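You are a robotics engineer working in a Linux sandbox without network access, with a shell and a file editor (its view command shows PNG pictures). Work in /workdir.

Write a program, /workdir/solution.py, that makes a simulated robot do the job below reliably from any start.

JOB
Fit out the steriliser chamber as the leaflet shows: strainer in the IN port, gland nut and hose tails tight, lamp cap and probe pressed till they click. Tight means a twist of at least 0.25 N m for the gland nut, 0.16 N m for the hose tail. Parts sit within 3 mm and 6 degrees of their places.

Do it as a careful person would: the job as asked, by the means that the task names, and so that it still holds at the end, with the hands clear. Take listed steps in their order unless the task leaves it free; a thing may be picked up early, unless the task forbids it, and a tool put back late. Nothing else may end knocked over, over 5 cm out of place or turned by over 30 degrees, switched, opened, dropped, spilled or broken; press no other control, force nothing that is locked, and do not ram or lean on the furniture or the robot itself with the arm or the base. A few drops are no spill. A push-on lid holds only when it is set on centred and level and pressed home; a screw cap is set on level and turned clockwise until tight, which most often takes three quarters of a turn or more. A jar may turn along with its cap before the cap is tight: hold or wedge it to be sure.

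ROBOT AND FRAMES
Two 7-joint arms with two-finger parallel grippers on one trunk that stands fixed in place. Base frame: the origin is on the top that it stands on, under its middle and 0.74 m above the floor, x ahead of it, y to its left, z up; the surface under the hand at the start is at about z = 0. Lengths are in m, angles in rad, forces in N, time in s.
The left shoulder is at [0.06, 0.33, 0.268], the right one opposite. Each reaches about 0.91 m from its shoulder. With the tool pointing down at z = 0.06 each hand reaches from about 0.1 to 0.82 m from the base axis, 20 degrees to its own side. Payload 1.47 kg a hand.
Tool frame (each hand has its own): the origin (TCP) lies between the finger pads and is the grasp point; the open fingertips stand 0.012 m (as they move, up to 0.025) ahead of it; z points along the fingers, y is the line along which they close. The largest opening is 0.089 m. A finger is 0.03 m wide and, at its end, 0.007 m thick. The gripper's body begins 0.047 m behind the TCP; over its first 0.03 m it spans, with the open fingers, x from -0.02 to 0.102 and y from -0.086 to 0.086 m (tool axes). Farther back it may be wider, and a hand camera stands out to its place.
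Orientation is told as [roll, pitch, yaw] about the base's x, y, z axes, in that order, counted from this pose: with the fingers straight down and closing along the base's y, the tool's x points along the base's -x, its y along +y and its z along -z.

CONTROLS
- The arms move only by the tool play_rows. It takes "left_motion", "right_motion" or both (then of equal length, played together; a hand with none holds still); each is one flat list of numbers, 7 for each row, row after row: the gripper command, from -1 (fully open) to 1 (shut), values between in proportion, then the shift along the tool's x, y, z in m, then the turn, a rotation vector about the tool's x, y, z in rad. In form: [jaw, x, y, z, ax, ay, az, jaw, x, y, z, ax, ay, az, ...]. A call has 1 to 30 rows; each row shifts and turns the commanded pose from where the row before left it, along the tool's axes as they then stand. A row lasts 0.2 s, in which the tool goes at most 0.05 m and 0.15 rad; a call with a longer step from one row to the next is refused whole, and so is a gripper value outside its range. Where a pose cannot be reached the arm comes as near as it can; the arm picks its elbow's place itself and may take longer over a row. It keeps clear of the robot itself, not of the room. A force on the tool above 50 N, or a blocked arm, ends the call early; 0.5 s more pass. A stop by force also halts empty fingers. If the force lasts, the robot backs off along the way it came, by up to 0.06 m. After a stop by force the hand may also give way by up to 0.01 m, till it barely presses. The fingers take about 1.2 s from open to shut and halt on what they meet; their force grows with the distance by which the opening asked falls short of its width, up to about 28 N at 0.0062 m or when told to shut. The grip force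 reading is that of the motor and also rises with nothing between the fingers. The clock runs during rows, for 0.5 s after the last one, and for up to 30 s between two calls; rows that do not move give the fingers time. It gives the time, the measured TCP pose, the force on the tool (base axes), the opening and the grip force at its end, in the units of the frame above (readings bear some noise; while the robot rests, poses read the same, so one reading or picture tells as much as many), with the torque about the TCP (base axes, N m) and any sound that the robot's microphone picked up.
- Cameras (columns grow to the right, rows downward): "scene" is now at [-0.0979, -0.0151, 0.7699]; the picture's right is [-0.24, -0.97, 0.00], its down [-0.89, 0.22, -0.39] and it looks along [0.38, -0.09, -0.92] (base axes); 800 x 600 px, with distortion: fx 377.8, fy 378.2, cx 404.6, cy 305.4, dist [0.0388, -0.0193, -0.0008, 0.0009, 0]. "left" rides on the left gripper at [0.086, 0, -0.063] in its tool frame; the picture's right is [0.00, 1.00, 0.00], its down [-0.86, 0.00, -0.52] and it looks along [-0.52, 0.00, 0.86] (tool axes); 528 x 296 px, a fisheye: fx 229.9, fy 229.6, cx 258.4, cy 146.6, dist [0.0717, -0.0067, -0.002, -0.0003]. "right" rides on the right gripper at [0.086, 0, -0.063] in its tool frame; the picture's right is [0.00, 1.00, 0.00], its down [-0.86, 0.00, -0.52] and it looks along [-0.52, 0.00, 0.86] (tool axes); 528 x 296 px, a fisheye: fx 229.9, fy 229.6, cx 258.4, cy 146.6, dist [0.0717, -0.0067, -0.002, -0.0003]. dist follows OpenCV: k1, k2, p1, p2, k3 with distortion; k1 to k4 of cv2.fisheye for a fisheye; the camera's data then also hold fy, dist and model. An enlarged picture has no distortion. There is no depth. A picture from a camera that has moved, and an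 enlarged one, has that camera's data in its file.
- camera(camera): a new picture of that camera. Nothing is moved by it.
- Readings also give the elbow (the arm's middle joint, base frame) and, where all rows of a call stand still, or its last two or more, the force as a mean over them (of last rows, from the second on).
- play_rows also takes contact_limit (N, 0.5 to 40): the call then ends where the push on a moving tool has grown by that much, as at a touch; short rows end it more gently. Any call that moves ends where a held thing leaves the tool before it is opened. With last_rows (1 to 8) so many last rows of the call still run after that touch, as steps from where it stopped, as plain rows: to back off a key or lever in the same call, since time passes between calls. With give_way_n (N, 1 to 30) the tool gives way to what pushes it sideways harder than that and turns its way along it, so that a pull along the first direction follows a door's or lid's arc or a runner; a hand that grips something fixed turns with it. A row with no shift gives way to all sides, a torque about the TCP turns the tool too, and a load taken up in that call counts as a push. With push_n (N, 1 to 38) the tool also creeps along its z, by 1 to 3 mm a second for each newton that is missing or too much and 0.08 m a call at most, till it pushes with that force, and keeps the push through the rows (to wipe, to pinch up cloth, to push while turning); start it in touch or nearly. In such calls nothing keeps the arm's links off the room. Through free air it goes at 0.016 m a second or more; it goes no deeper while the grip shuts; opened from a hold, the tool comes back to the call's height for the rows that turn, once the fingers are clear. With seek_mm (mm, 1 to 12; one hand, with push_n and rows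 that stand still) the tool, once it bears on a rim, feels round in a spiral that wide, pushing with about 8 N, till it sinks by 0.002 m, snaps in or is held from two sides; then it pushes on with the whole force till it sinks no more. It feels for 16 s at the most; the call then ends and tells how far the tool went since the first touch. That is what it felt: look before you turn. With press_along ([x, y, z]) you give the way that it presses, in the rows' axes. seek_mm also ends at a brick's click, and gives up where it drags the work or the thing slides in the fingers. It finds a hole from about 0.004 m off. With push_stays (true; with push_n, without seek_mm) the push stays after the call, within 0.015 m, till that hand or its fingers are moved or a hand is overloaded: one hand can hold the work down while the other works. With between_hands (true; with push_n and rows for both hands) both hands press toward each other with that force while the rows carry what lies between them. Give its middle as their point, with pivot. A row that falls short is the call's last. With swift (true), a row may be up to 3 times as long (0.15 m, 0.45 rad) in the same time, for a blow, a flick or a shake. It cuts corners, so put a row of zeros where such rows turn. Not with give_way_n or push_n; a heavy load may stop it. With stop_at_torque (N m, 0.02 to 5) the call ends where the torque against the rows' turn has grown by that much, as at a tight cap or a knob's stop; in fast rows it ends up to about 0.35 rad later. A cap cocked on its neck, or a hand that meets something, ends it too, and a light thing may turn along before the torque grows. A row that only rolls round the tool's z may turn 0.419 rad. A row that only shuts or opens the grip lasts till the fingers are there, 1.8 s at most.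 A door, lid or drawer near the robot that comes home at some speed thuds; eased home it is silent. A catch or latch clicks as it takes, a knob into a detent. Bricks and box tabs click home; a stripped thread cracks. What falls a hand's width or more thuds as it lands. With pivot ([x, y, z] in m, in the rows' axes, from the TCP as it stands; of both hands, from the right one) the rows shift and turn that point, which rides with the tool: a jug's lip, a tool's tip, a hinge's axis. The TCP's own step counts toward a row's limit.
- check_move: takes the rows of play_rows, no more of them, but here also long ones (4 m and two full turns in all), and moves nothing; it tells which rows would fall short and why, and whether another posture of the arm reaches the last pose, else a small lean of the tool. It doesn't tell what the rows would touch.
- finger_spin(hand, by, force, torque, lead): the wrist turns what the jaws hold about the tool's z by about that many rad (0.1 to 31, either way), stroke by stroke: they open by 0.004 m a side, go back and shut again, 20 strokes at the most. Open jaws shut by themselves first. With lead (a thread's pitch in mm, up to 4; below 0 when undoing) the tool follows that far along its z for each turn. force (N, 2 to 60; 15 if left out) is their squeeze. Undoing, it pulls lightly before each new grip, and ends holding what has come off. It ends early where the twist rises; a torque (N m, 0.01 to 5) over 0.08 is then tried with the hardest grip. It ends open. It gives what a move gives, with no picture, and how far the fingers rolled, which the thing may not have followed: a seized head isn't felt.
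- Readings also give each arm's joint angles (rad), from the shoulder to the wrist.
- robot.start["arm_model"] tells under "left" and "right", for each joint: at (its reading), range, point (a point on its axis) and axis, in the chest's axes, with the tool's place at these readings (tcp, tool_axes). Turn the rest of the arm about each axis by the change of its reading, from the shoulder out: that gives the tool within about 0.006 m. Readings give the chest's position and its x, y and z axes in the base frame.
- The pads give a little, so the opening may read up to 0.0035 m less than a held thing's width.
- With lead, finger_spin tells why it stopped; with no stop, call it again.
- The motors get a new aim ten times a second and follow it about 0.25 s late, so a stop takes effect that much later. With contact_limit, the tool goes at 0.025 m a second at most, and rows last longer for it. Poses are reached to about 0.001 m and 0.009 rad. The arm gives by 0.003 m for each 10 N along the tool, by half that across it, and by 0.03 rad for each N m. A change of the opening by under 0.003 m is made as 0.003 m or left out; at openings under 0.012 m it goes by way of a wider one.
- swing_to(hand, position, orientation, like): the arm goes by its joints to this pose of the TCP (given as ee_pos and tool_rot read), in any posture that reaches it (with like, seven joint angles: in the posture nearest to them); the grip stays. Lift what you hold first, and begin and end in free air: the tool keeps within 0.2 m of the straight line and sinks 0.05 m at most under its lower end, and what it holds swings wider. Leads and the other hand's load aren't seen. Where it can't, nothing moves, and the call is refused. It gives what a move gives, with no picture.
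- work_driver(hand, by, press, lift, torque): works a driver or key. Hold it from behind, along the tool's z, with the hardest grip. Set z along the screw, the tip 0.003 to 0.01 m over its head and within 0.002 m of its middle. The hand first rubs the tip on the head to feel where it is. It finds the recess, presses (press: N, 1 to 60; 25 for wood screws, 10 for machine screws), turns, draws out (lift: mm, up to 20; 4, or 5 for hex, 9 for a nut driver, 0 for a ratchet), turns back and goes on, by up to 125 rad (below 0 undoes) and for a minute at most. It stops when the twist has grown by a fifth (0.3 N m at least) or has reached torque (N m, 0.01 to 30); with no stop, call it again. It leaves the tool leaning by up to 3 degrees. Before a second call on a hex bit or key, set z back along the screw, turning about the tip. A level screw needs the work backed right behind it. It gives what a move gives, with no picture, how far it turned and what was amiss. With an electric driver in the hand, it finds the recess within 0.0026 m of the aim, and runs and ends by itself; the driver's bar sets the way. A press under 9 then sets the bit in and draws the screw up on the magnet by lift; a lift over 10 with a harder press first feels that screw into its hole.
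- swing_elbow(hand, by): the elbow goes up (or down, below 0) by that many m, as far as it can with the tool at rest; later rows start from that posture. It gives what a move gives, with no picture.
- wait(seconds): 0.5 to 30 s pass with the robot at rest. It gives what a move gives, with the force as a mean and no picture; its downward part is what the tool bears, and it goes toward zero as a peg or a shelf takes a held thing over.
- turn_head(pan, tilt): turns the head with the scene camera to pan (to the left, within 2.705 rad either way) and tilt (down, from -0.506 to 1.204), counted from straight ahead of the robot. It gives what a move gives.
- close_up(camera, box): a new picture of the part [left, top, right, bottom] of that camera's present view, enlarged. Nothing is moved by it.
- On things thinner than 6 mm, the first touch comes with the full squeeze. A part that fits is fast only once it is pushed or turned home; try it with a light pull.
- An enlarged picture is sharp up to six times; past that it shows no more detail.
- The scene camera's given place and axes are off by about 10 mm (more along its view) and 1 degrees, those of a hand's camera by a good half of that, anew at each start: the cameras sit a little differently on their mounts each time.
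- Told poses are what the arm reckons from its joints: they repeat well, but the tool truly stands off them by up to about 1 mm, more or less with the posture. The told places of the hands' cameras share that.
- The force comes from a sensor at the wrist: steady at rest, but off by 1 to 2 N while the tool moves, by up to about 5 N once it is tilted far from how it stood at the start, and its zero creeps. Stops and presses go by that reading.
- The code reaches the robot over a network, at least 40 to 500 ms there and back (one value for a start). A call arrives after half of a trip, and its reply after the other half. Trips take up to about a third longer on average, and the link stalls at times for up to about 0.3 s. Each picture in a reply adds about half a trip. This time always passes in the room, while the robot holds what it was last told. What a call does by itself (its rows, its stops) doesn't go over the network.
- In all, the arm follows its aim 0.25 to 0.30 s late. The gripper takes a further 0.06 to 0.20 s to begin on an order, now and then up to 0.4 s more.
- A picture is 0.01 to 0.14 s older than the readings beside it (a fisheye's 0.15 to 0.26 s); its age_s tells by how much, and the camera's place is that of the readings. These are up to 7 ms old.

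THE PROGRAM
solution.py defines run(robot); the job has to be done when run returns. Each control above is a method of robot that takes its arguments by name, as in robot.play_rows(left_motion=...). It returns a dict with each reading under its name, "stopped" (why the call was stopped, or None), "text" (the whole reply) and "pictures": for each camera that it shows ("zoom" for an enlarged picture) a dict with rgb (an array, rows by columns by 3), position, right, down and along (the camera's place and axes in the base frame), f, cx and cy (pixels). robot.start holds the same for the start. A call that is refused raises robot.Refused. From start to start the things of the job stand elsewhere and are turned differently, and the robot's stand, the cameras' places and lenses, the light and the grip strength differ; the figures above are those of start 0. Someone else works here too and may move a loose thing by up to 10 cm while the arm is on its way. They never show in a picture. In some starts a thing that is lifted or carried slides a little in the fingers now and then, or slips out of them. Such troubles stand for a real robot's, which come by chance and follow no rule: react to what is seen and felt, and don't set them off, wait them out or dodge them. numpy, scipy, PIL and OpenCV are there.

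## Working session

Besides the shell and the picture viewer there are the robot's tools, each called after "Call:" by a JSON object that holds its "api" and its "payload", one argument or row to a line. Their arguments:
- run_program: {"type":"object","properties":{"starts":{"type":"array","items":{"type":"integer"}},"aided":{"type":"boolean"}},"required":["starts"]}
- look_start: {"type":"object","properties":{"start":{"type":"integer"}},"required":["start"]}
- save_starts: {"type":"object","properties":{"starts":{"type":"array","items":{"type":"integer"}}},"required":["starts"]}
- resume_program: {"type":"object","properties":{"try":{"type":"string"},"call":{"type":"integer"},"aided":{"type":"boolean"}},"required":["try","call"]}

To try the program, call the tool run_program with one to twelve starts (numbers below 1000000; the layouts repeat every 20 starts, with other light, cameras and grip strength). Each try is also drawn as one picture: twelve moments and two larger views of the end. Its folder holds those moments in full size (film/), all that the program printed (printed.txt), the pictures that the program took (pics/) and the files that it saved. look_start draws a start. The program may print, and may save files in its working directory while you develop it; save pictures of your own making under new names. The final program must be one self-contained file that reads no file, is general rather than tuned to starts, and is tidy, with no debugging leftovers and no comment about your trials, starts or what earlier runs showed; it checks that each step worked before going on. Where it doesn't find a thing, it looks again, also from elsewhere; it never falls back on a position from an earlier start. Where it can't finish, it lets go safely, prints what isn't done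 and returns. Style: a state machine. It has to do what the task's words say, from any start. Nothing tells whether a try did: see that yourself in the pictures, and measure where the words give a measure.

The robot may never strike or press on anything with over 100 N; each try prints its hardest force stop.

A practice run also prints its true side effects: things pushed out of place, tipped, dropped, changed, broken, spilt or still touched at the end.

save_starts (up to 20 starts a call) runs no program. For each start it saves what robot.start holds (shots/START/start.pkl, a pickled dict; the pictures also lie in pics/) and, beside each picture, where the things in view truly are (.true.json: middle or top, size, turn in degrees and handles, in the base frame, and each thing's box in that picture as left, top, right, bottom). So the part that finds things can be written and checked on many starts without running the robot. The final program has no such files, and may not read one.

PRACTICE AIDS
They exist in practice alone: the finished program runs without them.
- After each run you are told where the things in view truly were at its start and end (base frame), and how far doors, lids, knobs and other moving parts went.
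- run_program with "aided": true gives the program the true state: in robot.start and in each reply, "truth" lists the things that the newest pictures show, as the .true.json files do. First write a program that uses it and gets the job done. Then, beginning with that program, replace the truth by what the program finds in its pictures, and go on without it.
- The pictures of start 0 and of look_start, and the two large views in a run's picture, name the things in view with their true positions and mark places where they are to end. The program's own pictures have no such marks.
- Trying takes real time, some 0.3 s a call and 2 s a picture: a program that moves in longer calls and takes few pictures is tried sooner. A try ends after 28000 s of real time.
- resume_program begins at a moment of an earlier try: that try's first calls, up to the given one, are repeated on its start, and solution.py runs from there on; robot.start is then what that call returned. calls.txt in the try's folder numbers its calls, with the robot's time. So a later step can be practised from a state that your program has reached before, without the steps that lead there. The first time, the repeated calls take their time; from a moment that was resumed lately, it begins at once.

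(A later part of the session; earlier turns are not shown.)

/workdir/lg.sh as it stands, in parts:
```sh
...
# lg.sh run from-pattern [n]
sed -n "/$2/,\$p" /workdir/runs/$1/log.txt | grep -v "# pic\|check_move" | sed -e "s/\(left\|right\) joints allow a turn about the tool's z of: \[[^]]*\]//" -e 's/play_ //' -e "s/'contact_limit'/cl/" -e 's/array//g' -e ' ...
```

Call:
{"api": "run_program", "payload": {
  "starts": [21,22,23,27,37,38,39,26,28,31,34,35],
  "aided": false
}}

```text
start 21: the program ran to its end; ended at 944 s after 510 calls; force stops 0; side effects: none; picture: runs/044_start21/film.png
truly, at the start (base frame, m): quartz sleeve middle [0.375, 0.307, 0.056], turned -107.0 degrees; sleeve seal middle [0.199, -0.053, 0.004], turned -15.0 degrees; purple lamp middle [0.359, 0.254, 0.065], turned -107.0 degrees; inlet strainer middle [0.216, 0.127, 0.016], turned 122.0 degrees; gland nut middle [0.38, -0.275, 0.011], turned -50.0 degrees; lamp cap middle [0.442, -0.189, 0.016], turned 148.0 degrees; hose tail middle [0.079, -0.086, 0.016], turned -119.0 degrees; hose tail middle [0.315, -0.36, 0.016], turned -166.0 degrees; temperature probe middle [0.218, 0.01, 0.01], turned 10.0 degrees; lamp block middle [0.353, 0.235, 0.014], turned -107.0 degrees; leaflet middle [0.598, 0.039, 0.133], turned -87.0 degrees; thread tape middle [0.62, 0.43, 0.008], turned -90.0 degrees
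truly, at the end (base frame, m): quartz sleeve middle [0.37, -0.021, 0.068], turned -123.0 degrees; sleeve seal middle [0.37, -0.02, 0.109], turned -3.0 degrees; purple lamp middle [0.369, -0.021, 0.081], turned -107.0 degrees; inlet strainer middle [0.371, 0.06, 0.05], turned 120.0 degrees; gland nut middle [0.37, -0.02, 0.108], turned -51.0 degrees; lamp cap middle [0.37, -0.02, 0.134], turned 148.0 degrees; hose tail middle [0.37, 0.06, 0.071], turned -99.0 degrees; hose tail middle [0.37, -0.1, 0.105], turned -51.0 degrees; temperature probe middle [0.312, -0.02, 0.057], turned 160.0 degrees
The chamber is fitted out.

start 22: the program ran to its end; ended at 1315 s after 606 calls; force stops 0; side effects: none; picture: runs/044_start22/film.png
truly, at the start (base frame, m): quartz sleeve middle [0.299, 0.241, 0.056], turned -113.0 degrees; sleeve seal middle [0.092, -0.051, 0.004], turned -86.0 degrees; purple lamp middle [0.277, 0.19, 0.065], turned -113.0 degrees; inlet strainer middle [0.173, 0.113, 0.016], turned -166.0 degrees; gland nut middle [0.262, -0.225, 0.011], turned -98.0 degrees; lamp cap middle [0.168, -0.143, 0.016], turned 165.0 degrees; hose tail middle [0.03, -0.093, 0.016], turned -32.0 degrees; hose tail middle [0.292, -0.332, 0.016], turned -22.0 degrees; temperature probe middle [0.12, 0.121, 0.01], turned -81.0 degrees; leaflet middle [0.469, 0.029, 0.133], turned -87.0 degrees; lamp block middle [0.27, 0.172, 0.014], turned -113.0 degrees; thread tape middle [0.52, 0.38, 0.008], turned -90.0 degrees; pipe tee middle [0.558, 0.475, 0.013], turned -60.0 degrees
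truly, at the end (base frame, m): quartz sleeve middle [0.269, -0.07, 0.068], turned -135.0 degrees; sleeve seal middle [0.27, -0.07, 0.109], turned -79.0 degrees; purple lamp middle [0.269, -0.07, 0.081], turned -98.0 degrees; inlet strainer middle [0.27, 0.01, 0.05], turned 118.0 degrees; gland nut middle [0.27, -0.07, 0.108], turned -68.0 degrees; lamp cap middle [0.27, -0.07, 0.134], turned -57.0 degrees; hose tail middle [0.27, -0.15, 0.105], turned 98.0 degrees; hose tail middle [0.27, 0.01, 0.071], turned -136.0 degrees; temperature probe middle [0.212, -0.07, 0.057], turned 178.0 degrees; parts box middle [0.53, -0.53, 0.058], turned -96.0 degrees
TAKE: the left hand stopped in row 5 (left hand): the held thing left the tool; the commanded pose is now the measured one
TAKE: the fingers did not close on the lamp cap
The chamber is fitted out.

start 23: the program ran to its end; ended at 970 s after 462 calls; force stops 0; side effects: none; picture: runs/044_start23/film.png
truly, at the start (base frame, m): quartz sleeve middle [0.417, 0.253, 0.056], turned -115.0 degrees; sleeve seal middle [0.468, 0.026, 0.004], turned 119.0 degrees; purple lamp middle [0.394, 0.203, 0.065], turned -115.0 degrees; inlet strainer middle [0.471, -0.057, 0.016], turned -139.0 degrees; gland nut middle [0.249, -0.166, 0.011], turned -81.0 degrees; lamp cap middle [0.32, -0.424, 0.016], turned 112.0 degrees; hose tail middle [0.305, -0.249, 0.016], turned -58.0 degrees; hose tail middle [0.402, -0.324, 0.016], turned -119.0 degrees; temperature probe middle [0.153, 0.035, 0.01], turned -173.0 degrees; lamp block middle [0.386, 0.185, 0.014], turned -115.0 degrees; leaflet middle [0.614, -0.089, 0.133], turned -87.0 degrees
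truly, at the end (base frame, m): quartz sleeve middle [0.37, -0.07, 0.068], turned 168.0 degrees; sleeve seal middle [0.371, -0.07, 0.109], turned 108.0 degrees; purple lamp middle [0.369, -0.069, 0.081], turned -175.0 degrees; inlet strainer middle [0.37, 0.01, 0.05], turned -163.0 degrees; gland nut middle [0.37, -0.07, 0.108], turned -82.0 degrees; lamp cap middle [0.37, -0.07, 0.134], turned 173.0 degrees; hose tail middle [0.37, 0.01, 0.071], turned -59.0 degrees; hose tail middle [0.37, -0.15, 0.105], turned 152.0 degrees; temperature probe middle [0.312, -0.07, 0.057], turned 150.0 degrees
The chamber is fitted out.

start 27: the program ran to its end; ended at 1172 s after 576 calls; force stops 0; side effects: none; picture: runs/044_start27/film.png
truly, at the start (base frame, m): quartz sleeve middle [0.213, 0.226, 0.056], turned -114.0 degrees; sleeve seal middle [0.172, -0.288, 0.004], turned -62.0 degrees; purple lamp middle [0.191, 0.176, 0.065], turned -114.0 degrees; inlet strainer middle [0.383, 0.079, 0.016], turned 64.0 degrees; gland nut middle [0.321, -0.513, 0.011], turned 24.0 degrees; lamp cap middle [0.118, -0.43, 0.016], turned 34.0 degrees; hose tail middle [0.271, -0.257, 0.016], turned -173.0 degrees; hose tail middle [0.163, -0.16, 0.016], turned -85.0 degrees; temperature probe middle [0.338, 0.264, 0.01], turned -82.0 degrees; leaflet middle [0.531, -0.084, 0.133], turned -98.0 degrees; lamp block middle [0.183, 0.157, 0.014], turned -114.0 degrees; thread tape middle [0.57, 0.38, 0.008], turned -90.0 degrees
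truly, at the end (base frame, m): quartz sleeve middle [0.32, -0.07, 0.068], turned -96.0 degrees; sleeve seal middle [0.32, -0.07, 0.109], turned 54.0 degrees; purple lamp middle [0.32, -0.07, 0.081], turned -69.0 degrees; inlet strainer middle [0.319, 0.01, 0.05], turned 61.0 degrees; gland nut middle [0.32, -0.07, 0.108], turned 39.0 degrees; lamp cap middle [0.32, -0.07, 0.134], turned 62.0 degrees; hose tail middle [0.32, 0.01, 0.071], turned -86.0 degrees; hose tail middle [0.32, -0.15, 0.105], turned -127.0 degrees; temperature probe middle [0.262, -0.07, 0.057], turned -165.0 degrees; parts box middle [0.58, -0.53, 0.058], turned -96.0 degrees
TAKE: the fingers did not close on the lamp cap
TAKE: the hose tail is not where it was
The chamber is fitted out.

start 37: the program ran to its end; ended at 1282 s after 627 calls; force stops 0; side effects: none; picture: runs/044_start37/film.png
truly, at the start (base frame, m): quartz sleeve middle [0.319, 0.15, 0.056], turned -67.0 degrees; sleeve seal middle [0.443, -0.49, 0.004], turned -150.0 degrees; purple lamp middle [0.34, 0.099, 0.065], turned -67.0 degrees; inlet strainer middle [0.167, -0.023, 0.016], turned 21.0 degrees; gland nut middle [0.328, -0.379, 0.011], turned 80.0 degrees; lamp cap middle [0.097, -0.219, 0.016], turned 75.0 degrees; hose tail middle [0.165, -0.176, 0.016], turned -105.0 degrees; hose tail middle [0.262, -0.57, 0.016], turned -34.0 degrees; temperature probe middle [0.167, 0.156, 0.01], turned 113.0 degrees; leaflet middle [0.567, -0.108, 0.133], turned -92.0 degrees; lamp block middle [0.348, 0.081, 0.014], turned -67.0 degrees; thread tape middle [0.57, 0.28, 0.008], turned -90.0 degrees; parts box middle [0.58, -0.63, 0.058], turned -96.0 degrees
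truly, at the end (base frame, m): quartz sleeve middle [0.319, -0.17, 0.068], turned -51.0 degrees; sleeve seal middle [0.32, -0.17, 0.109], turned -147.0 degrees; purple lamp middle [0.319, -0.17, 0.081], turned -126.0 degrees; inlet strainer middle [0.32, -0.09, 0.05], turned 63.0 degrees; gland nut middle [0.32, -0.17, 0.108], turned 110.0 degrees; lamp cap middle [0.32, -0.17, 0.134], turned 59.0 degrees; hose tail middle [0.32, -0.09, 0.071], turned -99.0 degrees; hose tail middle [0.32, -0.25, 0.105], turned -97.0 degrees; temperature probe middle [0.262, -0.17, 0.057], turned 150.0 degrees; parts box middle [0.58, -0.63, 0.058], turned -96.0 degrees
SCREW: row 1 steps farther than a row can; nothing moved
The chamber is fitted out.

start 38: the program ran to its end; ended at 983 s after 517 calls; force stops 1, the hardest at 50 N; side effects: none; picture: runs/044_start38/film.png
truly, at the start (base frame, m): quartz sleeve middle [0.316, 0.413, 0.056], turned -82.0 degrees; sleeve seal middle [0.243, 0.196, 0.004], turned -147.0 degrees; purple lamp middle [0.324, 0.358, 0.065], turned -82.0 degrees; inlet strainer middle [0.274, 0.29, 0.016], turned -65.0 degrees; gland nut middle [0.381, -0.169, 0.011], turned -178.0 degrees; lamp cap middle [0.09, -0.112, 0.016], turned 30.0 degrees; hose tail middle [0.159, -0.107, 0.016], turned -23.0 degrees; hose tail middle [0.209, -0.255, 0.016], turned 75.0 degrees; temperature probe middle [0.253, -0.124, 0.01], turned 171.0 degrees; leaflet middle [0.516, 0.134, 0.133], turned -87.0 degrees; lamp block middle [0.326, 0.338, 0.014], turned -82.0 degrees; thread tape middle [0.57, 0.48, 0.008], turned -90.0 degrees
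truly, at the end (base frame, m): quartz sleeve middle [0.32, 0.029, 0.068], turned -100.0 degrees; sleeve seal middle [0.32, 0.03, 0.109], turned -160.0 degrees; purple lamp middle [0.32, 0.029, 0.081], turned -97.0 degrees; inlet strainer middle [0.32, 0.109, 0.05], turned -52.0 degrees; gland nut middle [0.32, 0.03, 0.108], turned -139.0 degrees; lamp cap middle [0.32, 0.03, 0.134], turned 90.0 degrees; hose tail middle [0.32, -0.05, 0.105], turned 162.0 degrees; hose tail middle [0.32, 0.11, 0.071], turned -37.0 degrees; temperature probe middle [0.262, 0.03, 0.057], turned -147.0 degrees; lamp block middle [0.326, 0.338, 0.014], turned -82.0 degrees
SCREW: row 1 steps farther than a row can; nothing moved
TAKE: no free way for the left arm
FIND_PARTS: no free way for the left arm
The chamber is fitted out.

start 39: the program ran to its end; ended at 1130 s after 533 calls; force stops 0; side effects: none; picture: runs/044_start39/film.png
truly, at the start (base frame, m): quartz sleeve middle [0.343, 0.123, 0.056], turned -103.0 degrees; sleeve seal middle [0.227, -0.046, 0.004], turned 10.0 degrees; purple lamp middle [0.331, 0.069, 0.065], turned -103.0 degrees; inlet strainer middle [0.252, -0.111, 0.016], turned -89.0 degrees; gland nut middle [0.186, -0.535, 0.011], turned -7.0 degrees; lamp cap middle [0.317, -0.477, 0.016], turned -132.0 degrees; hose tail middle [0.151, -0.119, 0.016], turned 14.0 degrees; hose tail middle [0.266, -0.19, 0.016], turned 150.0 degrees; temperature probe middle [0.438, -0.182, 0.009], turned 14.0 degrees; lamp block middle [0.326, 0.049, 0.014], turned -103.0 degrees; leaflet middle [0.607, -0.265, 0.133], turned -88.0 degrees; parts box middle [0.63, -0.63, 0.058], turned -96.0 degrees
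truly, at the end (base frame, m): quartz sleeve middle [0.37, -0.17, 0.068], turned -162.0 degrees; sleeve seal middle [0.37, -0.17, 0.109], turned -42.0 degrees; purple lamp middle [0.37, -0.171, 0.081], turned -148.0 degrees; inlet strainer middle [0.37, -0.09, 0.05], turned -75.0 degrees; gland nut middle [0.37, -0.17, 0.108], turned 124.0 degrees; lamp cap middle [0.37, -0.17, 0.134], turned -27.0 degrees; hose tail middle [0.37, -0.25, 0.105], turned 157.0 degrees; hose tail middle [0.37, -0.09, 0.071], turned -100.0 degrees; temperature probe middle [0.312, -0.17, 0.057], turned 153.0 degrees
TAKE: the fingers did not close on the gland nut
SCREW: row 1 steps farther than a row can; nothing moved
The chamber is fitted out.

start 26: the program ran to its end; ended at 1018 s after 556 calls; force stops 0; side effects: none; picture: runs/044_start26/film.png
truly, at the start (base frame, m): quartz sleeve middle [0.354, 0.326, 0.056], turned -99.0 degrees; sleeve seal middle [0.225, -0.236, 0.004], turned 173.0 degrees; purple lamp middle [0.345, 0.272, 0.065], turned -99.0 degrees; inlet strainer middle [0.32, 0.394, 0.016], turned 119.0 degrees; gland nut middle [0.241, -0.32, 0.011], turned -165.0 degrees; lamp cap middle [0.151, -0.384, 0.016], turned -144.0 degrees; hose tail middle [0.048, -0.139, 0.016], turned 27.0 degrees; hose tail middle [0.406, -0.202, 0.016], turned -78.0 degrees; temperature probe middle [0.21, 0.166, 0.01], turned 114.0 degrees; leaflet middle [0.557, -0.077, 0.133], turned -87.0 degrees; lamp block middle [0.342, 0.252, 0.014], turned -99.0 degrees
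truly, at the end (base frame, m): quartz sleeve middle [0.32, -0.02, 0.068], turned -114.0 degrees; sleeve seal middle [0.32, -0.02, 0.109], turned -54.0 degrees; purple lamp middle [0.319, -0.021, 0.081], turned -113.0 degrees; inlet strainer middle [0.32, 0.06, 0.05], turned 136.0 degrees; gland nut middle [0.32, -0.02, 0.108], turned -46.0 degrees; lamp cap middle [0.32, -0.02, 0.134], turned 41.0 degrees; hose tail middle [0.32, -0.1, 0.105], turned 121.0 degrees; hose tail middle [0.32, 0.06, 0.071], turned -82.0 degrees; temperature probe middle [0.262, -0.02, 0.057], turned 71.0 degrees
The chamber is fitted out.

start 28: the program ran to its end; ended at 955 s after 538 calls; force stops 0; side effects: none; picture: runs/044_start28/film.png
truly, at the start (base frame, m): quartz sleeve middle [0.36, 0.262, 0.056], turned -83.0 degrees; sleeve seal middle [0.169, -0.3, 0.004], turned 54.0 degrees; purple lamp middle [0.367, 0.208, 0.065], turned -83.0 degrees; inlet strainer middle [0.221, -0.093, 0.016], turned 134.0 degrees; gland nut middle [0.117, -0.209, 0.011], turned -179.0 degrees; lamp cap middle [0.379, -0.461, 0.016], turned 150.0 degrees; hose tail middle [0.434, -0.31, 0.016], turned -58.0 degrees; hose tail middle [0.344, -0.573, 0.016], turned 80.0 degrees; temperature probe middle [0.239, 0.08, 0.01], turned 111.0 degrees; leaflet middle [0.618, -0.114, 0.133], turned -89.0 degrees; lamp block middle [0.369, 0.188, 0.014], turned -83.0 degrees
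truly, at the end (base frame, m): quartz sleeve middle [0.37, -0.12, 0.068], turned -173.0 degrees; sleeve seal middle [0.37, -0.12, 0.109], turned 7.0 degrees; purple lamp middle [0.37, -0.119, 0.081], turned -98.0 degrees; inlet strainer middle [0.37, -0.041, 0.05], turned -135.0 degrees; gland nut middle [0.37, -0.12, 0.108], turned 90.0 degrees; lamp cap middle [0.37, -0.12, 0.134], turned 166.0 degrees; hose tail middle [0.37, -0.04, 0.071], turned -52.0 degrees; hose tail middle [0.37, -0.2, 0.105], turned -98.0 degrees; temperature probe middle [0.312, -0.12, 0.057], turned 120.0 degrees
The chamber is fitted out.

start 31: the program ran to its end; ended at 1370 s after 693 calls; force stops 0; side effects: none; picture: runs/044_start31/film.png
truly, at the start (base frame, m): quartz sleeve middle [0.271, 0.258, 0.056], turned -82.0 degrees; sleeve seal middle [0.15, -0.288, 0.004], turned 170.0 degrees; purple lamp middle [0.279, 0.204, 0.065], turned -82.0 degrees; inlet strainer middle [0.201, 0.021, 0.016], turned 118.0 degrees; gland nut middle [0.398, -0.102, 0.011], turned -74.0 degrees; lamp cap middle [0.392, -0.387, 0.016], turned 35.0 degrees; hose tail middle [0.215, -0.065, 0.016], turned -105.0 degrees; hose tail middle [0.219, -0.182, 0.016], turned -90.0 degrees; temperature probe middle [0.4, 0.099, 0.01], turned -9.0 degrees; leaflet middle [0.557, -0.061, 0.133], turned -94.0 degrees; lamp block middle [0.281, 0.184, 0.014], turned -82.0 degrees; thread tape middle [0.57, 0.33, 0.008], turned -90.0 degrees; pipe tee middle [0.608, 0.424, 0.013], turned -60.0 degrees
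truly, at the end (base frame, m): quartz sleeve middle [0.32, -0.119, 0.068], turned -67.0 degrees; sleeve seal middle [0.32, -0.12, 0.109], turned 142.0 degrees; purple lamp middle [0.321, -0.12, 0.081], turned -157.0 degrees; inlet strainer middle [0.32, -0.04, 0.05], turned 28.0 degrees; gland nut middle [0.32, -0.12, 0.108], turned -175.0 degrees; lamp cap middle [0.32, -0.12, 0.134], turned 128.0 degrees; hose tail middle [0.32, -0.04, 0.071], turned -115.0 degrees; hose tail middle [0.32, -0.2, 0.105], turned -54.0 degrees; temperature probe middle [0.262, -0.12, 0.057], turned 135.0 degrees; parts box middle [0.58, -0.58, 0.058], turned -96.0 degrees
TAKE: the sleeve seal is not in the hand
INSERT: the right arm's swing fell short: stopped (right hand): the held thing left the tool; the commanded pose is now the measured one
SCREW: row 1 steps farther than a row can; nothing moved
TAKE: the fingers did not close on the hose tail
The chamber is fitted out.

start 34: the program ran to its end; ended at 1646 s after 751 calls; force stops 0; side effects: none; picture: runs/044_start34/film.png
truly, at the start (base frame, m): quartz sleeve middle [0.342, 0.267, 0.056], turned -81.0 degrees; sleeve seal middle [0.207, -0.312, 0.004], turned 164.0 degrees; purple lamp middle [0.351, 0.213, 0.065], turned -81.0 degrees; inlet strainer middle [0.163, 0.21, 0.016], turned 50.0 degrees; gland nut middle [0.156, -0.106, 0.011], turned -87.0 degrees; lamp cap middle [0.375, -0.338, 0.016], turned 154.0 degrees; hose tail middle [0.146, 0.048, 0.016], turned 123.0 degrees; hose tail middle [0.396, -0.098, 0.016], turned -59.0 degrees; temperature probe middle [0.267, 0.102, 0.01], turned 134.0 degrees; lamp block middle [0.355, 0.193, 0.014], turned -81.0 degrees; leaflet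 middle [0.545, -0.069, 0.133], turned -91.0 degrees; thread tape middle [0.57, 0.38, 0.008], turned -90.0 degrees; pipe tee middle [0.608, 0.475, 0.013], turned -60.0 degrees
truly, at the end (base frame, m): quartz sleeve middle [0.32, -0.07, 0.068], turned -110.0 degrees; sleeve seal middle [0.321, -0.07, 0.109], turned 130.0 degrees; purple lamp middle [0.319, -0.069, 0.081], turned -81.0 degrees; inlet strainer middle [0.32, 0.01, 0.05], turned -39.0 degrees; gland nut middle [0.32, -0.07, 0.108], turned -88.0 degrees; lamp cap middle [0.32, -0.07, 0.134], turned -119.0 degrees; hose tail middle [0.32, 0.01, 0.071], turned -86.0 degrees; hose tail middle [0.32, -0.15, 0.105], turned 153.0 degrees; temperature probe middle [0.262, -0.07, 0.057], turned 166.0 degrees; parts box middle [0.58, -0.53, 0.058], turned -96.0 degrees
TAKE: the right hand stopped in row 7 (right hand): the held thing left the tool; the commanded pose is now the measured one
TAKE: the sleeve seal is not in the hand
INSERT: the right arm's swing fell short: stopped (right hand): the held thing left the tool; the commanded pose is now the measured one
TAKE: no free way for the right arm
FIND_PARTS: no free way for the right arm
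The chamber is fitted out.

start 35: the program ran to its end; ended at 987 s after 509 calls; force stops 0; side effects: none; picture: runs/044_start35/film.png
truly, at the start (base frame, m): quartz sleeve middle [0.422, 0.292, 0.056], turned -101.0 degrees; sleeve seal middle [0.455, -0.017, 0.004], turned 70.0 degrees; purple lamp middle [0.411, 0.238, 0.065], turned -101.0 degrees; inlet strainer middle [0.273, 0.072, 0.016], turned 110.0 degrees; gland nut middle [0.199, -0.316, 0.011], turned -112.0 degrees; lamp cap middle [0.317, -0.166, 0.016], turned 26.0 degrees; hose tail middle [0.418, -0.156, 0.016], turned 45.0 degrees; hose tail middle [0.325, -0.277, 0.016], turned -22.0 degrees; temperature probe middle [0.542, 0.261, 0.01], turned 95.0 degrees; lamp block middle [0.407, 0.219, 0.014], turned -101.0 degrees; leaflet middle [0.603, -0.079, 0.133], turned -87.0 degrees
truly, at the end (base frame, m): quartz sleeve middle [0.371, -0.02, 0.068], turned -180.0 degrees; sleeve seal middle [0.37, -0.02, 0.109], turned 60.0 degrees; purple lamp middle [0.371, -0.019, 0.081], turned -160.0 degrees; inlet strainer middle [0.37, 0.06, 0.05], turned 112.0 degrees; gland nut middle [0.37, -0.02, 0.108], turned -102.0 degrees; lamp cap middle [0.37, -0.02, 0.134], turned 27.0 degrees; hose tail middle [0.37, -0.1, 0.105], turned -94.0 degrees; hose tail middle [0.37, 0.06, 0.071], turned -66.0 degrees; temperature probe middle [0.312, -0.02, 0.057], turned 179.0 degrees
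The chamber is fitted out.
```

```bash
cd /workdir; for r in runs/044_*; do echo -n "${r#runs/044_}: "; grep -E "^(SCREWED|PRESSED|EASED|HEARD)" $r/log.txt | sed -e 's/SCREWED \(gland\|hose\) /S:/' -e 's/PRESSED /P:/' -e 's/HEARD /H:/' -e 's/EASED /E:/' -e 's/temperature //' -e 's/  */ /g' | tr '\n' '|' | cut -c1-420; echo; done; grep -h "^STATE leave" runs/044_*/log.txt | cut -d' ' -f6-9 | tr '\n' ';'
```

```text
start21: E:118.4|S:nut tight [19.12 0.41 -1.05 1.8 ]|H:'snap' 1|P:True lamp cap clicked on 0.8 1|S:tail tight on IN [18.75 0.25 -1. 1. ]|S:tail tight on OUT [18.8 0.23 -0.7 1.7 ]|H:'snap' 2|P:True probe clicked in 0.3 1|

start22: E:118.2|S:nut tight [19.21 0.44 -0.25 2.6 ]|H:'snap' 1|P:True lamp cap clicked on 0.8 1|S:tail tight on IN [19.04 0.3 -0.5 1.5 ]|S:tail tight on OUT [18.71 0.26 -0.6 0.7 ]|H:'snap' 2|P:True probe clicked in 0.3 1|

start23: S:nut tight [19. 0.46 -2.45 0.4 ]|H:'snap' 1|P:True lamp cap clicked on 1.3 1|S:tail tight on IN [18.78 0.3 -1.5 0.5 ]|S:tail tight on OUT [18.92 0.25 -1. 1. ]|H:'snap' 2|P:True probe clicked in 0.5 1|

start26: E:117.9|S:nut tight [19.41 0.35 0.15 3. ]|H:'snap' 1|P:True lamp cap clicked on 0.8 1|S:tail tight on IN [18.71 0.23 -1.5 0.5 ]|S:tail tight on OUT [18.95 0.23 -0.7 1.1 ]|H:'snap' 2|P:True probe clicked in 0.8 1|

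start27: E:122.4|E:118.5|S:nut tight [18.95 0.33 -1.85 1. ]|H:'snap' 1|P:True lamp cap clicked on 1.8 1|S:tail tight on IN [18.72 0.27 -1. 1. ]|S:tail tight on OUT [18.74 0.27 -0.7 1.7 ]|H:'snap' 2|P:True probe clicked in 0.1 1|

start28: E:118.0|S:nut tight [19.45 0.37 -0.05 2.8 ]|P:None lamp in the sleeve 0.4 0|H:'snap' 1|P:True lamp cap clicked on 0.6 1|S:tail tight on IN [18.73 0.26 -1.5 0.5 ]|S:tail tight on OUT [18.74 0.24 -1.2 1.2 ]|H:'snap' 2|P:True probe clicked in -0.1 1|

start31: E:117.7|H:'thud' 0|S:nut tight [ 0.23 0.45 -1.35 1.5 ]|H:'snap' 1|P:True lamp cap clicked on 0.8 1|S:tail tight on IN [18.7 0.24 -0.3 1. ]|S:tail tight on OUT [18.87 0.23 -0.7 0.7 ]|H:'snap' 2|P:True probe clicked in -0.1 1|

start34: H:'thud' 0|E:113.2|S:nut tight [19.53 0.37 -1.65 1.2 ]|H:'snap' 1|P:True lamp cap clicked on 1.0 1|S:tail tight on IN [18.75 0.25 -0.9 0.5 ]|S:tail tight on OUT [18.89 0.24 -1.5 0.4 ]|H:'snap' 2|P:True probe clicked in 0.2 1|

start35: E:118.0|S:nut tight [19.02 0.52 -0.75 2.1 ]|H:'snap' 1|P:True lamp cap clicked on 0.7 1|S:tail tight on IN [18.71 0.25 -0.5 1.5 ]|S:tail tight on OUT [18.69 0.23 -0.7 1.8 ]|H:'snap' 2|P:True probe clicked in -0.3 1|

start37: E:118.2|S:nut tight [18.92 0.35 -1.05 1.8 ]|H:'snap' 1|P:True lamp cap clicked on 1.1 1|S:tail tight on IN [18.83 0.24 -1.5 0.4 ]|S:tail tight on OUT [ 0.18 0.27 -0.7 1.7 ]|H:'snap' 2|P:True probe clicked in 0.2 1|

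start38: E:118.0|S:nut tight [ 0.12 0.4 -1.35 1.5 ]|H:'snap' 1|P:True lamp cap clicked on 1.7 1|S:tail tight on IN [18.72 0.25 -1.1 0.5 ]|S:tail tight on OUT [19.42 0.27 -1.7 0.7 ]|H:'snap' 2|P:True probe clicked in 0.7 1|

start39: E:118.5|S:nut tight [ 0.23 0.38 -1.35 1.5 ]|H:'snap' 1|P:True lamp cap clicked on 1.5 1|S:tail tight on IN [18.88 0.28 -1. 1. ]|S:tail tight on OUT [18.87 0.24 -1.5 0.9 ]|H:'snap' 2|P:True probe clicked in 1.2 1|

time 934.9 real 3115;time 1302.1 real 3980;time 965.2 real 3139;time 1007.7 real 3374;time 1161.6 real 3686;time 946.3 real 3285;time 1361.4 real 4155;time 1634.1 real 4912;time 976.8 real 3298;time 1272.1 real 3853;time 973.9 real 3347;time 1120.4 real 3648;
```

```bash
cd /workdir; f() { grep -v "# pic" $1 | sed -e "s/\(left\|right\) joints allow a turn about the tool's z of: \[[^]]*\]//" -e 's/play_ //' -e "s/'contact_limit'/cl/" -e 's/array//g' -e 's/, /,/g' -e 's/  */ /g' | grep -B$3 -A$4 -m1 "$2" | cut -c1-${5:-230}; echo; }; f runs/044_start37/log.txt "PRINT SCREW" 7 3; f runs/044_start38/log.txt "stops so far" 6 5 330; f runs/044_start38/log.txt "PRINT TAKE: no free" 8 12;
```

```text
 # 544 1160.0 r (25,[0.0,0.0,0.2],[0.0,0.0,2.4]) {'stop_at_torque': 0.12} p [320.1,-250.4,111.2] [-0.002,-0.009,-2.759] F [-0.9,-3.0,0.3] T [-0.05,-0.05,0.03] w 0.032 21.1 
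 # 545 1161.3 r (1,[0.0,0.0,0.0],[0.0,0.0,0.0]) p [320.6,-249.8,111.6] [0.002,0.0,-2.759] F [-0.2,0.1,0.6] T [-0.02,-0.03,-0.01] w 0.04 0.0 
 # 546 1163.4 r (7,[0.0,0.0,0.0],[0.0,0.0,-2.4]) p [320.7,-249.6,111.6] [-0.003,0.002,-0.351] F [-0.5,0.3,0.6] T [-0.05,-0.07,0.0] w 0.04 0.0 
 # 547 1165.5 r (1,[0.0,0.0,0.0],[0.0,0.0,0.0]) p [320.5,-250.2,111.6] [-0.005,0.003,-0.354] F [-0.3,0.0,0.8] T [-0.05,-0.02,-0.03] w 0.0316 24.6 
 # 548 1167.0 r (25,[0.0,0.0,0.0],[0.0,0.0,2.4]) {'stop_at_torque': 0.12} p [320.4,-250.3,111.6] [-0.005,0.0,-0.62] F [-0.1,-0.4,0.8] T [-0.02,0.06,-0.15] w 0.0316 23.9 | stopped in row 4 (right hand): the torque grew by the amoun
 # 549 1168.1 r (1,[0.0,0.0,0.0],[0.0,0.0,0.0]) p [320.4,-250.3,111.5] [-0.005,0.0,-0.62] F [-0.1,0.1,0.4] T [-0.03,-0.01,-0.01] w 0.0396 0.1 
 # 549 play_rows REFUSED row 1 steps farther than a row can; nothing moved
PRINT SCREW: row 1 steps farther than a row can; nothing moved
STATE recover tail call 549 time 1168.1 real 3649 cpu 264 MB 400
 # 550 1169.3 r (1,[0.0,0.0,0.0],[0.0,0.0,0.0]) p [320.4,-250.3,111.5] [-0.004,0.0,-0.62] F [-0.1,0.1,0.6] T [-0.02,0.0,-0.01] w 0.0476 0.1 
 # 551 1172.6 r (13,[-0.0,-0.3,-60.0],[0.0,0.0,0.0]) {cl: 10} p [320.4,-249.9,171.5] [-0.004,-0.002,-0.62] F [0.1,0.4,0.6] T [-0.07,0.01,-0.01] w 0.0476 0.1 

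 # 503 966.8 l (1,[0.1,0.0,2.5],[0.0,0.0,0.0]) p [262.9,27.6,111.0] [-0.005,-0.002,0.001] F [0.0,0.2,9.5] T [0.15,0.17,0.02] w 0.0 22.9 
 # 504 967.6 l (1,[0.1,0.0,2.5],[0.0,0.0,0.0]) p [263.0,27.0,110.5] [-0.005,-0.002,0.001] F [-1.0,2.0,13.9] T [0.2,0.19,0.02] w 0.0 22.6 
 # 505 968.4 l (1,[0.3,0.4,2.5],[0.0,0.0,0.0]) p [263.2,26.9,110.4] [-0.005,-0.002,0.001] F [-2.4,3.2,18.8] T [0.25,0.25,0.01] w 0.0 22.8 
 # 506 969.2 l (1,[0.6,0.6,2.5],[0.0,0.0,0.0]) p [263.4,26.9,109.1] [-0.007,-0.002,0.001] F [-2.2,3.8,22.6] T [0.26,0.25,0.02] w 0.0 22.7 
 # 507 970.0 l (1,[0.6,0.7,2.5],[0.0,0.0,0.0]) p [263.5,26.9,109.0] [-0.007,-0.004,0.001] F [-3.2,5.1,27.1] T [0.31,0.29,0.01] w 0.0 21.7 
HEARD 'snap' 2
 # 508 971.0 l (1,[0.8,1.0,2.5],[0.0,0.0,0.0]) p [261.7,29.4,103.9] [-0.005,-0.003,0.002] F [0.0,0.5,2.3] T [0.12,0.12,0.01] w 0.0 22.4 | heard: snap | stops so far: 1,the hardest at 50 N | stopped in row 1 (left hand): the force on the tool passed its limit at 50 N (the readings are from after the stop); the commanded pose is n
 # 509 972.0 l (2,[-0.8,-0.3,-22.2],[-0.0,0.0,0.0]) p [262.8,29.2,126.6] [-0.005,-0.003,0.004] F [0.6,-0.6,-0.1] T [0.09,0.1,0.01] w 0.0 22.4 | stops so far: 1,the hardest at 50 N
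PRESSED True probe clicked in 0.7 1
STATE check probe call 509 time 972.0 real 3342 cpu 165 MB 400
 # 510 972.8 l (1,[0.0,0.0,-7.9],[0.0,0.0,0.0]) p [263.3,28.5,133.9] [-0.005,-0.002,0.004] F [0.5,-0.6,0.1] T [0.09,0.09,0.02] w 0.0 22.7 | stops so far: 1,the hardest at 50 N
INSPECT temperature probe 0.7 0.95 (([-0.2, 0.1, 0.4]),([ 0.,-110.])) true None

 # 377 719.7 l (2,[-34.1,0.0,20.9],[0.0,0.0,0.0]) p [312.8,-326.5,78.8] [0.0,1.021,2.093] F [0.2,-0.4,-0.1] T [0.04,0.03,0.01] w 0.032 22.5 
 # 378 723.1 l (14,[-34.1,0.0,20.9],[0.0,0.0,0.0]) {cl: 4.0} p [312.9,-327.1,38.0] [0.002,1.02,2.094] F [0.3,-0.7,-0.2] T [0.05,0.03,0.01] w 0.032 22.4 
 # 379 725.6 l (10,[-11.9,0.0,7.3],[0.0,0.0,0.0]) {cl: 2.5} p [312.9,-327.1,28.6] [0.0,1.02,2.092] F [0.3,-1.0,0.7] T [0.06,0.02,0.03] w 0.032 22.3 | stopped in row 10 (left hand): TOUCH
 # 380 726.9 l (1,[0.0,0.0,0.0],[0.0,0.0,0.0]) p [312.9,-327.1,28.4] [0.0,1.02,2.092] F [0.4,-0.8,0.0] T [0.08,0.04,0.02] w 0.0401 0.1 
 # 381 727.9 l (2,[41.9,0.0,-25.7],[0.0,0.0,0.0]) p [312.2,-326.3,78.1] [0.0,1.018,2.093] F [0.4,-0.9,-0.3] T [0.03,0.02,0.01] w 0.0401 0.1 
STATE choose tail call 381 time 727.9 real 2572 cpu 113 MB 400
PLAN hose tail right tilt 0.0 cost 1.7 fits True take [ 320.8 -340.8 27.5] put [319.8 -50.7 109.5]
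STATE take tail call 381 time 727.9 real 2572 cpu 114 MB 400
PRINT TAKE: no free way for the left arm
STATE recover tail call 381 time 727.9 real 2573 cpu 115 MB 400
 # 382 730.8 l (1,[0.0,0.0,0.0],[0.0,0.0,0.0]) p [312.1,-326.6,78.0] [0.0,1.019,2.093] F [0.4,-1.0,-0.2] T [0.05,0.03,0.02] w 0.0479 0.2 
 # 383 734.0 l (13,[51.1,0.0,-31.4],[0.0,0.0,0.0]) {cl: 10} p [312.1,-326.2,137.0] [0.0,1.018,2.093] F [0.7,-1.1,-0.4] T [0.06,0.03,0.0] w 0.0479 0.1 
STATE find_parts tail call 383 time 734.0 real 2587 cpu 115 MB 400
PRINT FIND_PARTS: no free way for the left arm
STATE recover tail call 383 time 734.0 real 2587 cpu 115 MB 400
 # 384 735.6 l (1,[0.0,0.0,0.0],[0.0,0.0,0.0]) p [312.1,-326.5,136.9] [0.0,1.02,2.093] F [0.5,-0.8,0.0] T [0.06,0.04,0.0] w 0.0561 0.1 
 # 385 738.8 l (13,[51.1,0.0,-31.4],[0.0,0.0,0.0]) {cl: 10} p [312.2,-326.4,196.5] [0.0,1.017,2.093] F [0.4,-1.0,-0.2] T [0.06,0.04,0.02] w 0.0561 0.0 
STATE find_parts tail call 385 time 738.8 real 2598 cpu 115 MB 400
 # 386 741.9 swing l p [397.3,260.2,287.5] [0.002,-0.007,2.791] F [0.4,-0.7,-0.1] T [0.1,0.06,0.0] w 0.0561 0.0 
 # 387 744.0 swing l p [238.7,642.4,317.7] [0.002,0.0,-2.093] F [0.4,-0.8,-0.3] T [0.12,0.05,0.0] w 0.0561 0.2 
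 # 388 745.5 l (1,[0.0,0.0,0.0],[0.0,0.0,0.0]) p [239.5,642.1,317.6] [0.002,0.0,-2.093] F [0.0,-0.7,0.1] T [0.11,0.01,0.01] w 0.0887 0.0 
```

View /workdir/runs/044_start34/film.png

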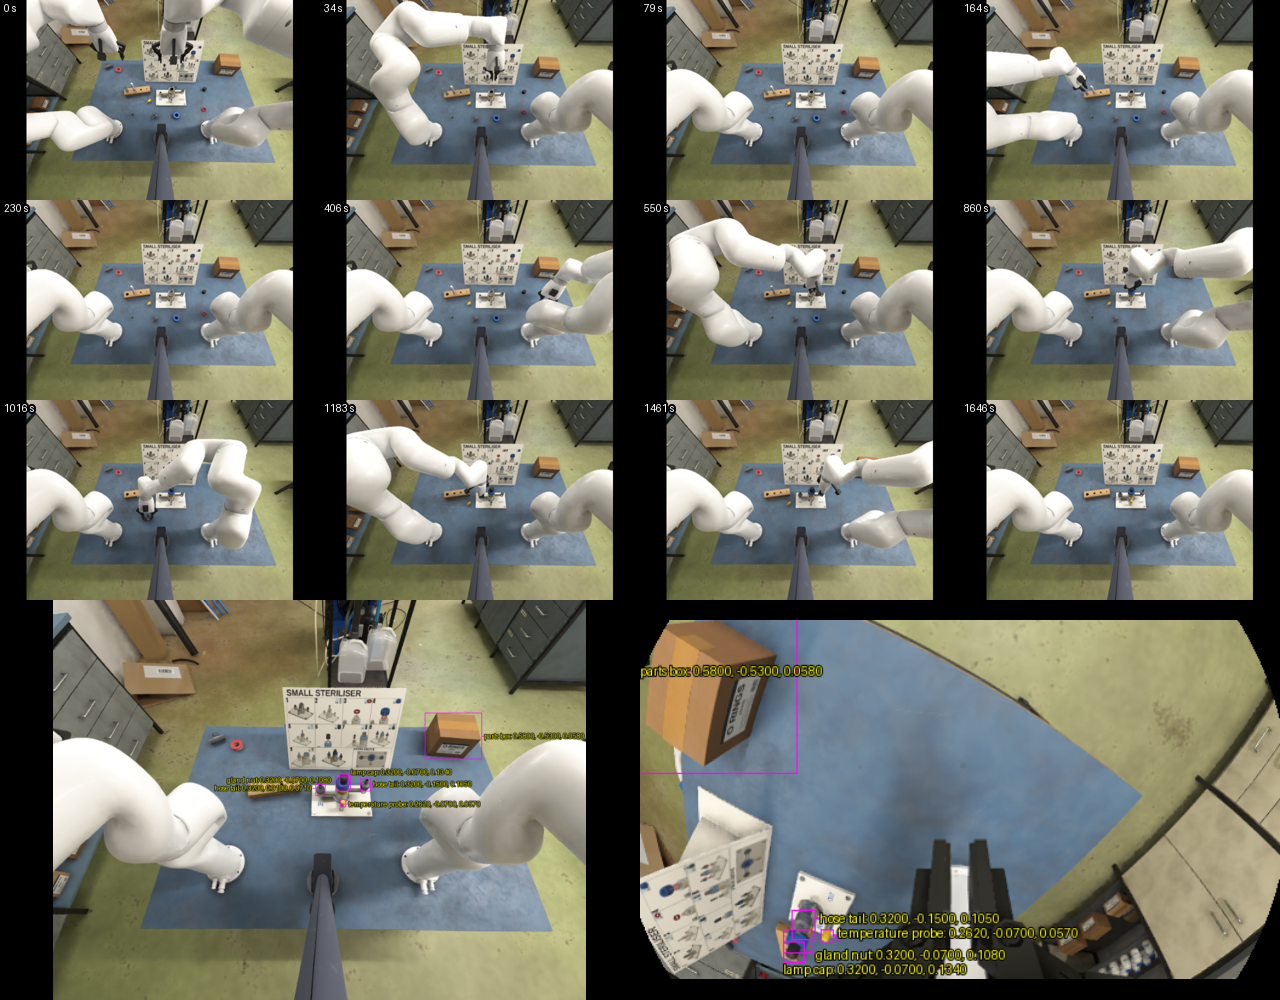

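```bash
cd /workdir; f() { grep -v "# pic" $1 | sed -e "s/\(left\|right\) joints allow a turn about the tool's z of: \[[^]]*\]//" -e 's/play_ //' -e "s/'contact_limit'/cl/" -e 's/array//g' -e 's/, /,/g' -e 's/  */ /g' | grep -B$3 -A$4 -m1 "$2" | cut -c1-${5:-230}; echo; }; for s in 22 27 39 31; do f runs/044_start$s/log.txt "did not close" 5 14 170 | grep -v "^STATE\|BOXES" | awk '/PRINT/{p=1} !p || !/^ #/' | head -8; done; f runs/044_start27/log.txt "not where it was" 5 8 170| grep -v "^STATE\|BOXES\|^ #";  f runs/044_start34/log.txt "PRINT TAKE: no free" 4 0 170
```

```text
 # 255 592.2 swing r p [440.1,-299.8,107.7] [0.003,0.003,2.091] F [-0.2,-0.2,0.5] T [0.02,-0.05,0.0] w 0.0485 0.1 
LOCATE lamp cap True 0.63 [ 441.2 -298.6 15.5] err None None [0. 0.]
 # 258 595.4 r (1,[-0.6,-1.6,-0.0],[0.0,0.0,-0.0]) p [441.4,-298.7,107.3] [0.002,0.003,2.091] F [-0.3,0.0,0.3] T [0.0,-0.04,0.01] w 0.0485 0.1 
 # 259 601.5 r (26,[0.0,0.0,75.0],[0.0,0.0,0.0]) {cl: 4.0} p [441.1,-298.7,32.1] [0.002,0.002,2.091] F [-0.3,-0.2,0.5] T [0.03,-0.05,0.01] w 0.0485 0.1 
 # 260 603.2 r (1,[0.0,0.0,0.0],[0.0,0.0,0.0]) p [441.2,-298.7,32.2] [0.002,0.003,2.1] F [-0.3,-0.3,0.5] T [0.03,-0.05,0.0] w 0.0195 0.0 
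PRINT TAKE: the fingers did not close on the lamp cap
ASSIGN cap:0.90@380,-231 strainer:0.79@173,113 tail:0.65@293,-333 tail:0.42@30,-93 probe:0.43@121,121
ASSIGN cap:0.90@380,-231 strainer:0.79@173,113 tail:0.65@293,-333 tail:0.42@30,-93 probe:0.48@120,120
 # 218 455.6 swing r p [139.8,-466.6,96.9] [0.002,-0.621,2.094] F [-0.6,-0.8,-0.2] T [0.1,-0.05,-0.06] w 0.0481 0.1 
LOCATE lamp cap True 0.53 [ 117.9 -429.3 15.5] err None None [0. 0.]
 # 221 458.8 r (1,[-0.1,0.1,0.0],[-0.0,0.0,-0.0]) p [139.8,-466.6,96.9] [0.002,-0.621,2.094] F [-0.6,-0.8,-0.3] T [0.11,-0.05,-0.07] w 0.0481 0.1 
 # 222 464.4 r (25,[8.7,0.0,72.2],[0.0,0.0,0.0]) {cl: 4.0} p [121.2,-434.7,33.7] [0.002,-0.621,2.094] F [-0.4,-0.8,0.0] T [0.1,-0.04,-0.06] w 0.0481 0.0 
 # 223 465.9 r (1,[0.0,0.0,0.0],[0.0,0.0,0.0]) p [121.2,-434.7,33.7] [0.002,-0.621,2.094] F [-0.5,-1.0,0.0] T [0.12,-0.05,-0.07] w 0.0187 0.0 
PRINT TAKE: the fingers did not close on the lamp cap
ASSIGN cap:0.86@133,-516 strainer:0.78@384,79 tail:0.53@270,-258 tail:0.41@162,-160 probe:0.52@339,264
ASSIGN cap:0.86@133,-516 strainer:0.78@384,79 tail:0.53@270,-258 tail:0.43@163,-160 probe:0.52@339,264
 # 124 264.7 swing r p [186.3,-534.6,101.7] [-0.002,-0.002,-0.267] F [0.2,0.8,0.6] T [-0.12,0.03,-0.01] w 0.0706 0.0 
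LOCATE gland nut True 0.72 [ 186.7 -535.2 11. ] err None None [0. 0.]
 # 127 267.5 r (1,[-0.0,-0.8,0.0],[0.0,0.0,0.0]) p [186.8,-534.6,101.9] [-0.003,0.0,-0.264] F [0.3,0.4,0.4] T [-0.07,0.04,-0.01] w 0.0706 0.1 
 # 128 273.3 r (25,[0.0,0.0,75.0],[0.0,0.0,0.0]) {cl: 4.0} p [186.3,-534.8,26.4] [-0.003,0.001,-0.264] F [-0.5,0.9,0.1] T [-0.13,-0.08,0.0] w 0.0706 0.1 
 # 129 274.9 r (1,[0.0,0.0,0.0],[0.0,0.0,0.0]) p [186.5,-535.0,26.5] [-0.003,0.0,-0.264] F [0.4,0.8,0.3] T [-0.12,0.06,0.0] w 0.0417 0.2 
PRINT TAKE: the fingers did not close on the gland nut
ASSIGN nut:0.89@268,-541 lamp:0.77@330,70 cap:0.87@318,-476 strainer:0.76@251,-110 tail:0.56@267,-189 tail:0.48@152,-118 probe:0.61@417,-380
PLAN gland nut right tilt 0.0 cost 1.3 fits True take [ 267.6 -540.6 26.6] put [ 370. -169.1 123.6]
 # 351 712.3 swing l p [198.9,-151.4,108.1] [-0.26,0.239,1.505] F [0.1,-0.5,-0.4] T [0.06,0.03,0.01] w 0.0524 0.1 
LOCATE hose tail True 0.31 [ 218.9 -182.4 16. ] err None None [ 90. -90.]
 # 354 716.0 l (1,[0.4,-0.2,0.1],[0.0,-0.0,-0.0]) p [199.1,-151.6,108.6] [-0.26,0.243,1.505] F [0.0,-0.3,-0.2] T [0.04,0.01,0.0] w 0.0524 0.0 
 # 355 721.7 l (25,[-3.6,3.7,74.1],[0.0,0.0,0.0]) {cl: 4.0} p [214.9,-167.8,36.6] [-0.26,0.243,1.505] F [-0.1,-0.3,-0.1] T [0.05,0.02,0.0] w 0.0524 0.0 
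 # 356 723.0 l (1,[0.0,0.0,0.0],[0.0,0.0,0.0]) p [214.9,-167.8,36.6] [-0.26,0.243,1.505] F [0.0,-0.4,-0.2] T [0.06,0.02,0.01] w 0.0232 0.1 
PRINT TAKE: the fingers did not close on the hose tail
ASSIGN tail:0.51@182,-82 tail:0.18@236,-371 probe:0.60@400,100

LOCATE hose tail False 0.26 [ 162.8 -160.4 16. ] err None None [ 90. -85.]
PRINT TAKE: the hose tail is not where it was

 # 466 1035.3 r (2,[42.8,0.0,-26.3],[0.0,0.0,0.0]) p [295.6,405.6,77.3] [-0.004,1.019,-1.834] F [-0.3,0.7,0.5] T [-0.1,0.05,-0.08] w 0.0405 0.0 
STATE choose tail call 466 time 1035.3 real 3324 cpu 286 MB 402
PLAN hose tail left tilt 0.0 cost 2.4 fits True take [300.4 421.4 27.5] put [319.9 10.4 75.5]
STATE take tail call 466 time 1035.3 real 3325 cpu 287 MB 402
PRINT TAKE: no free way for the right arm
```

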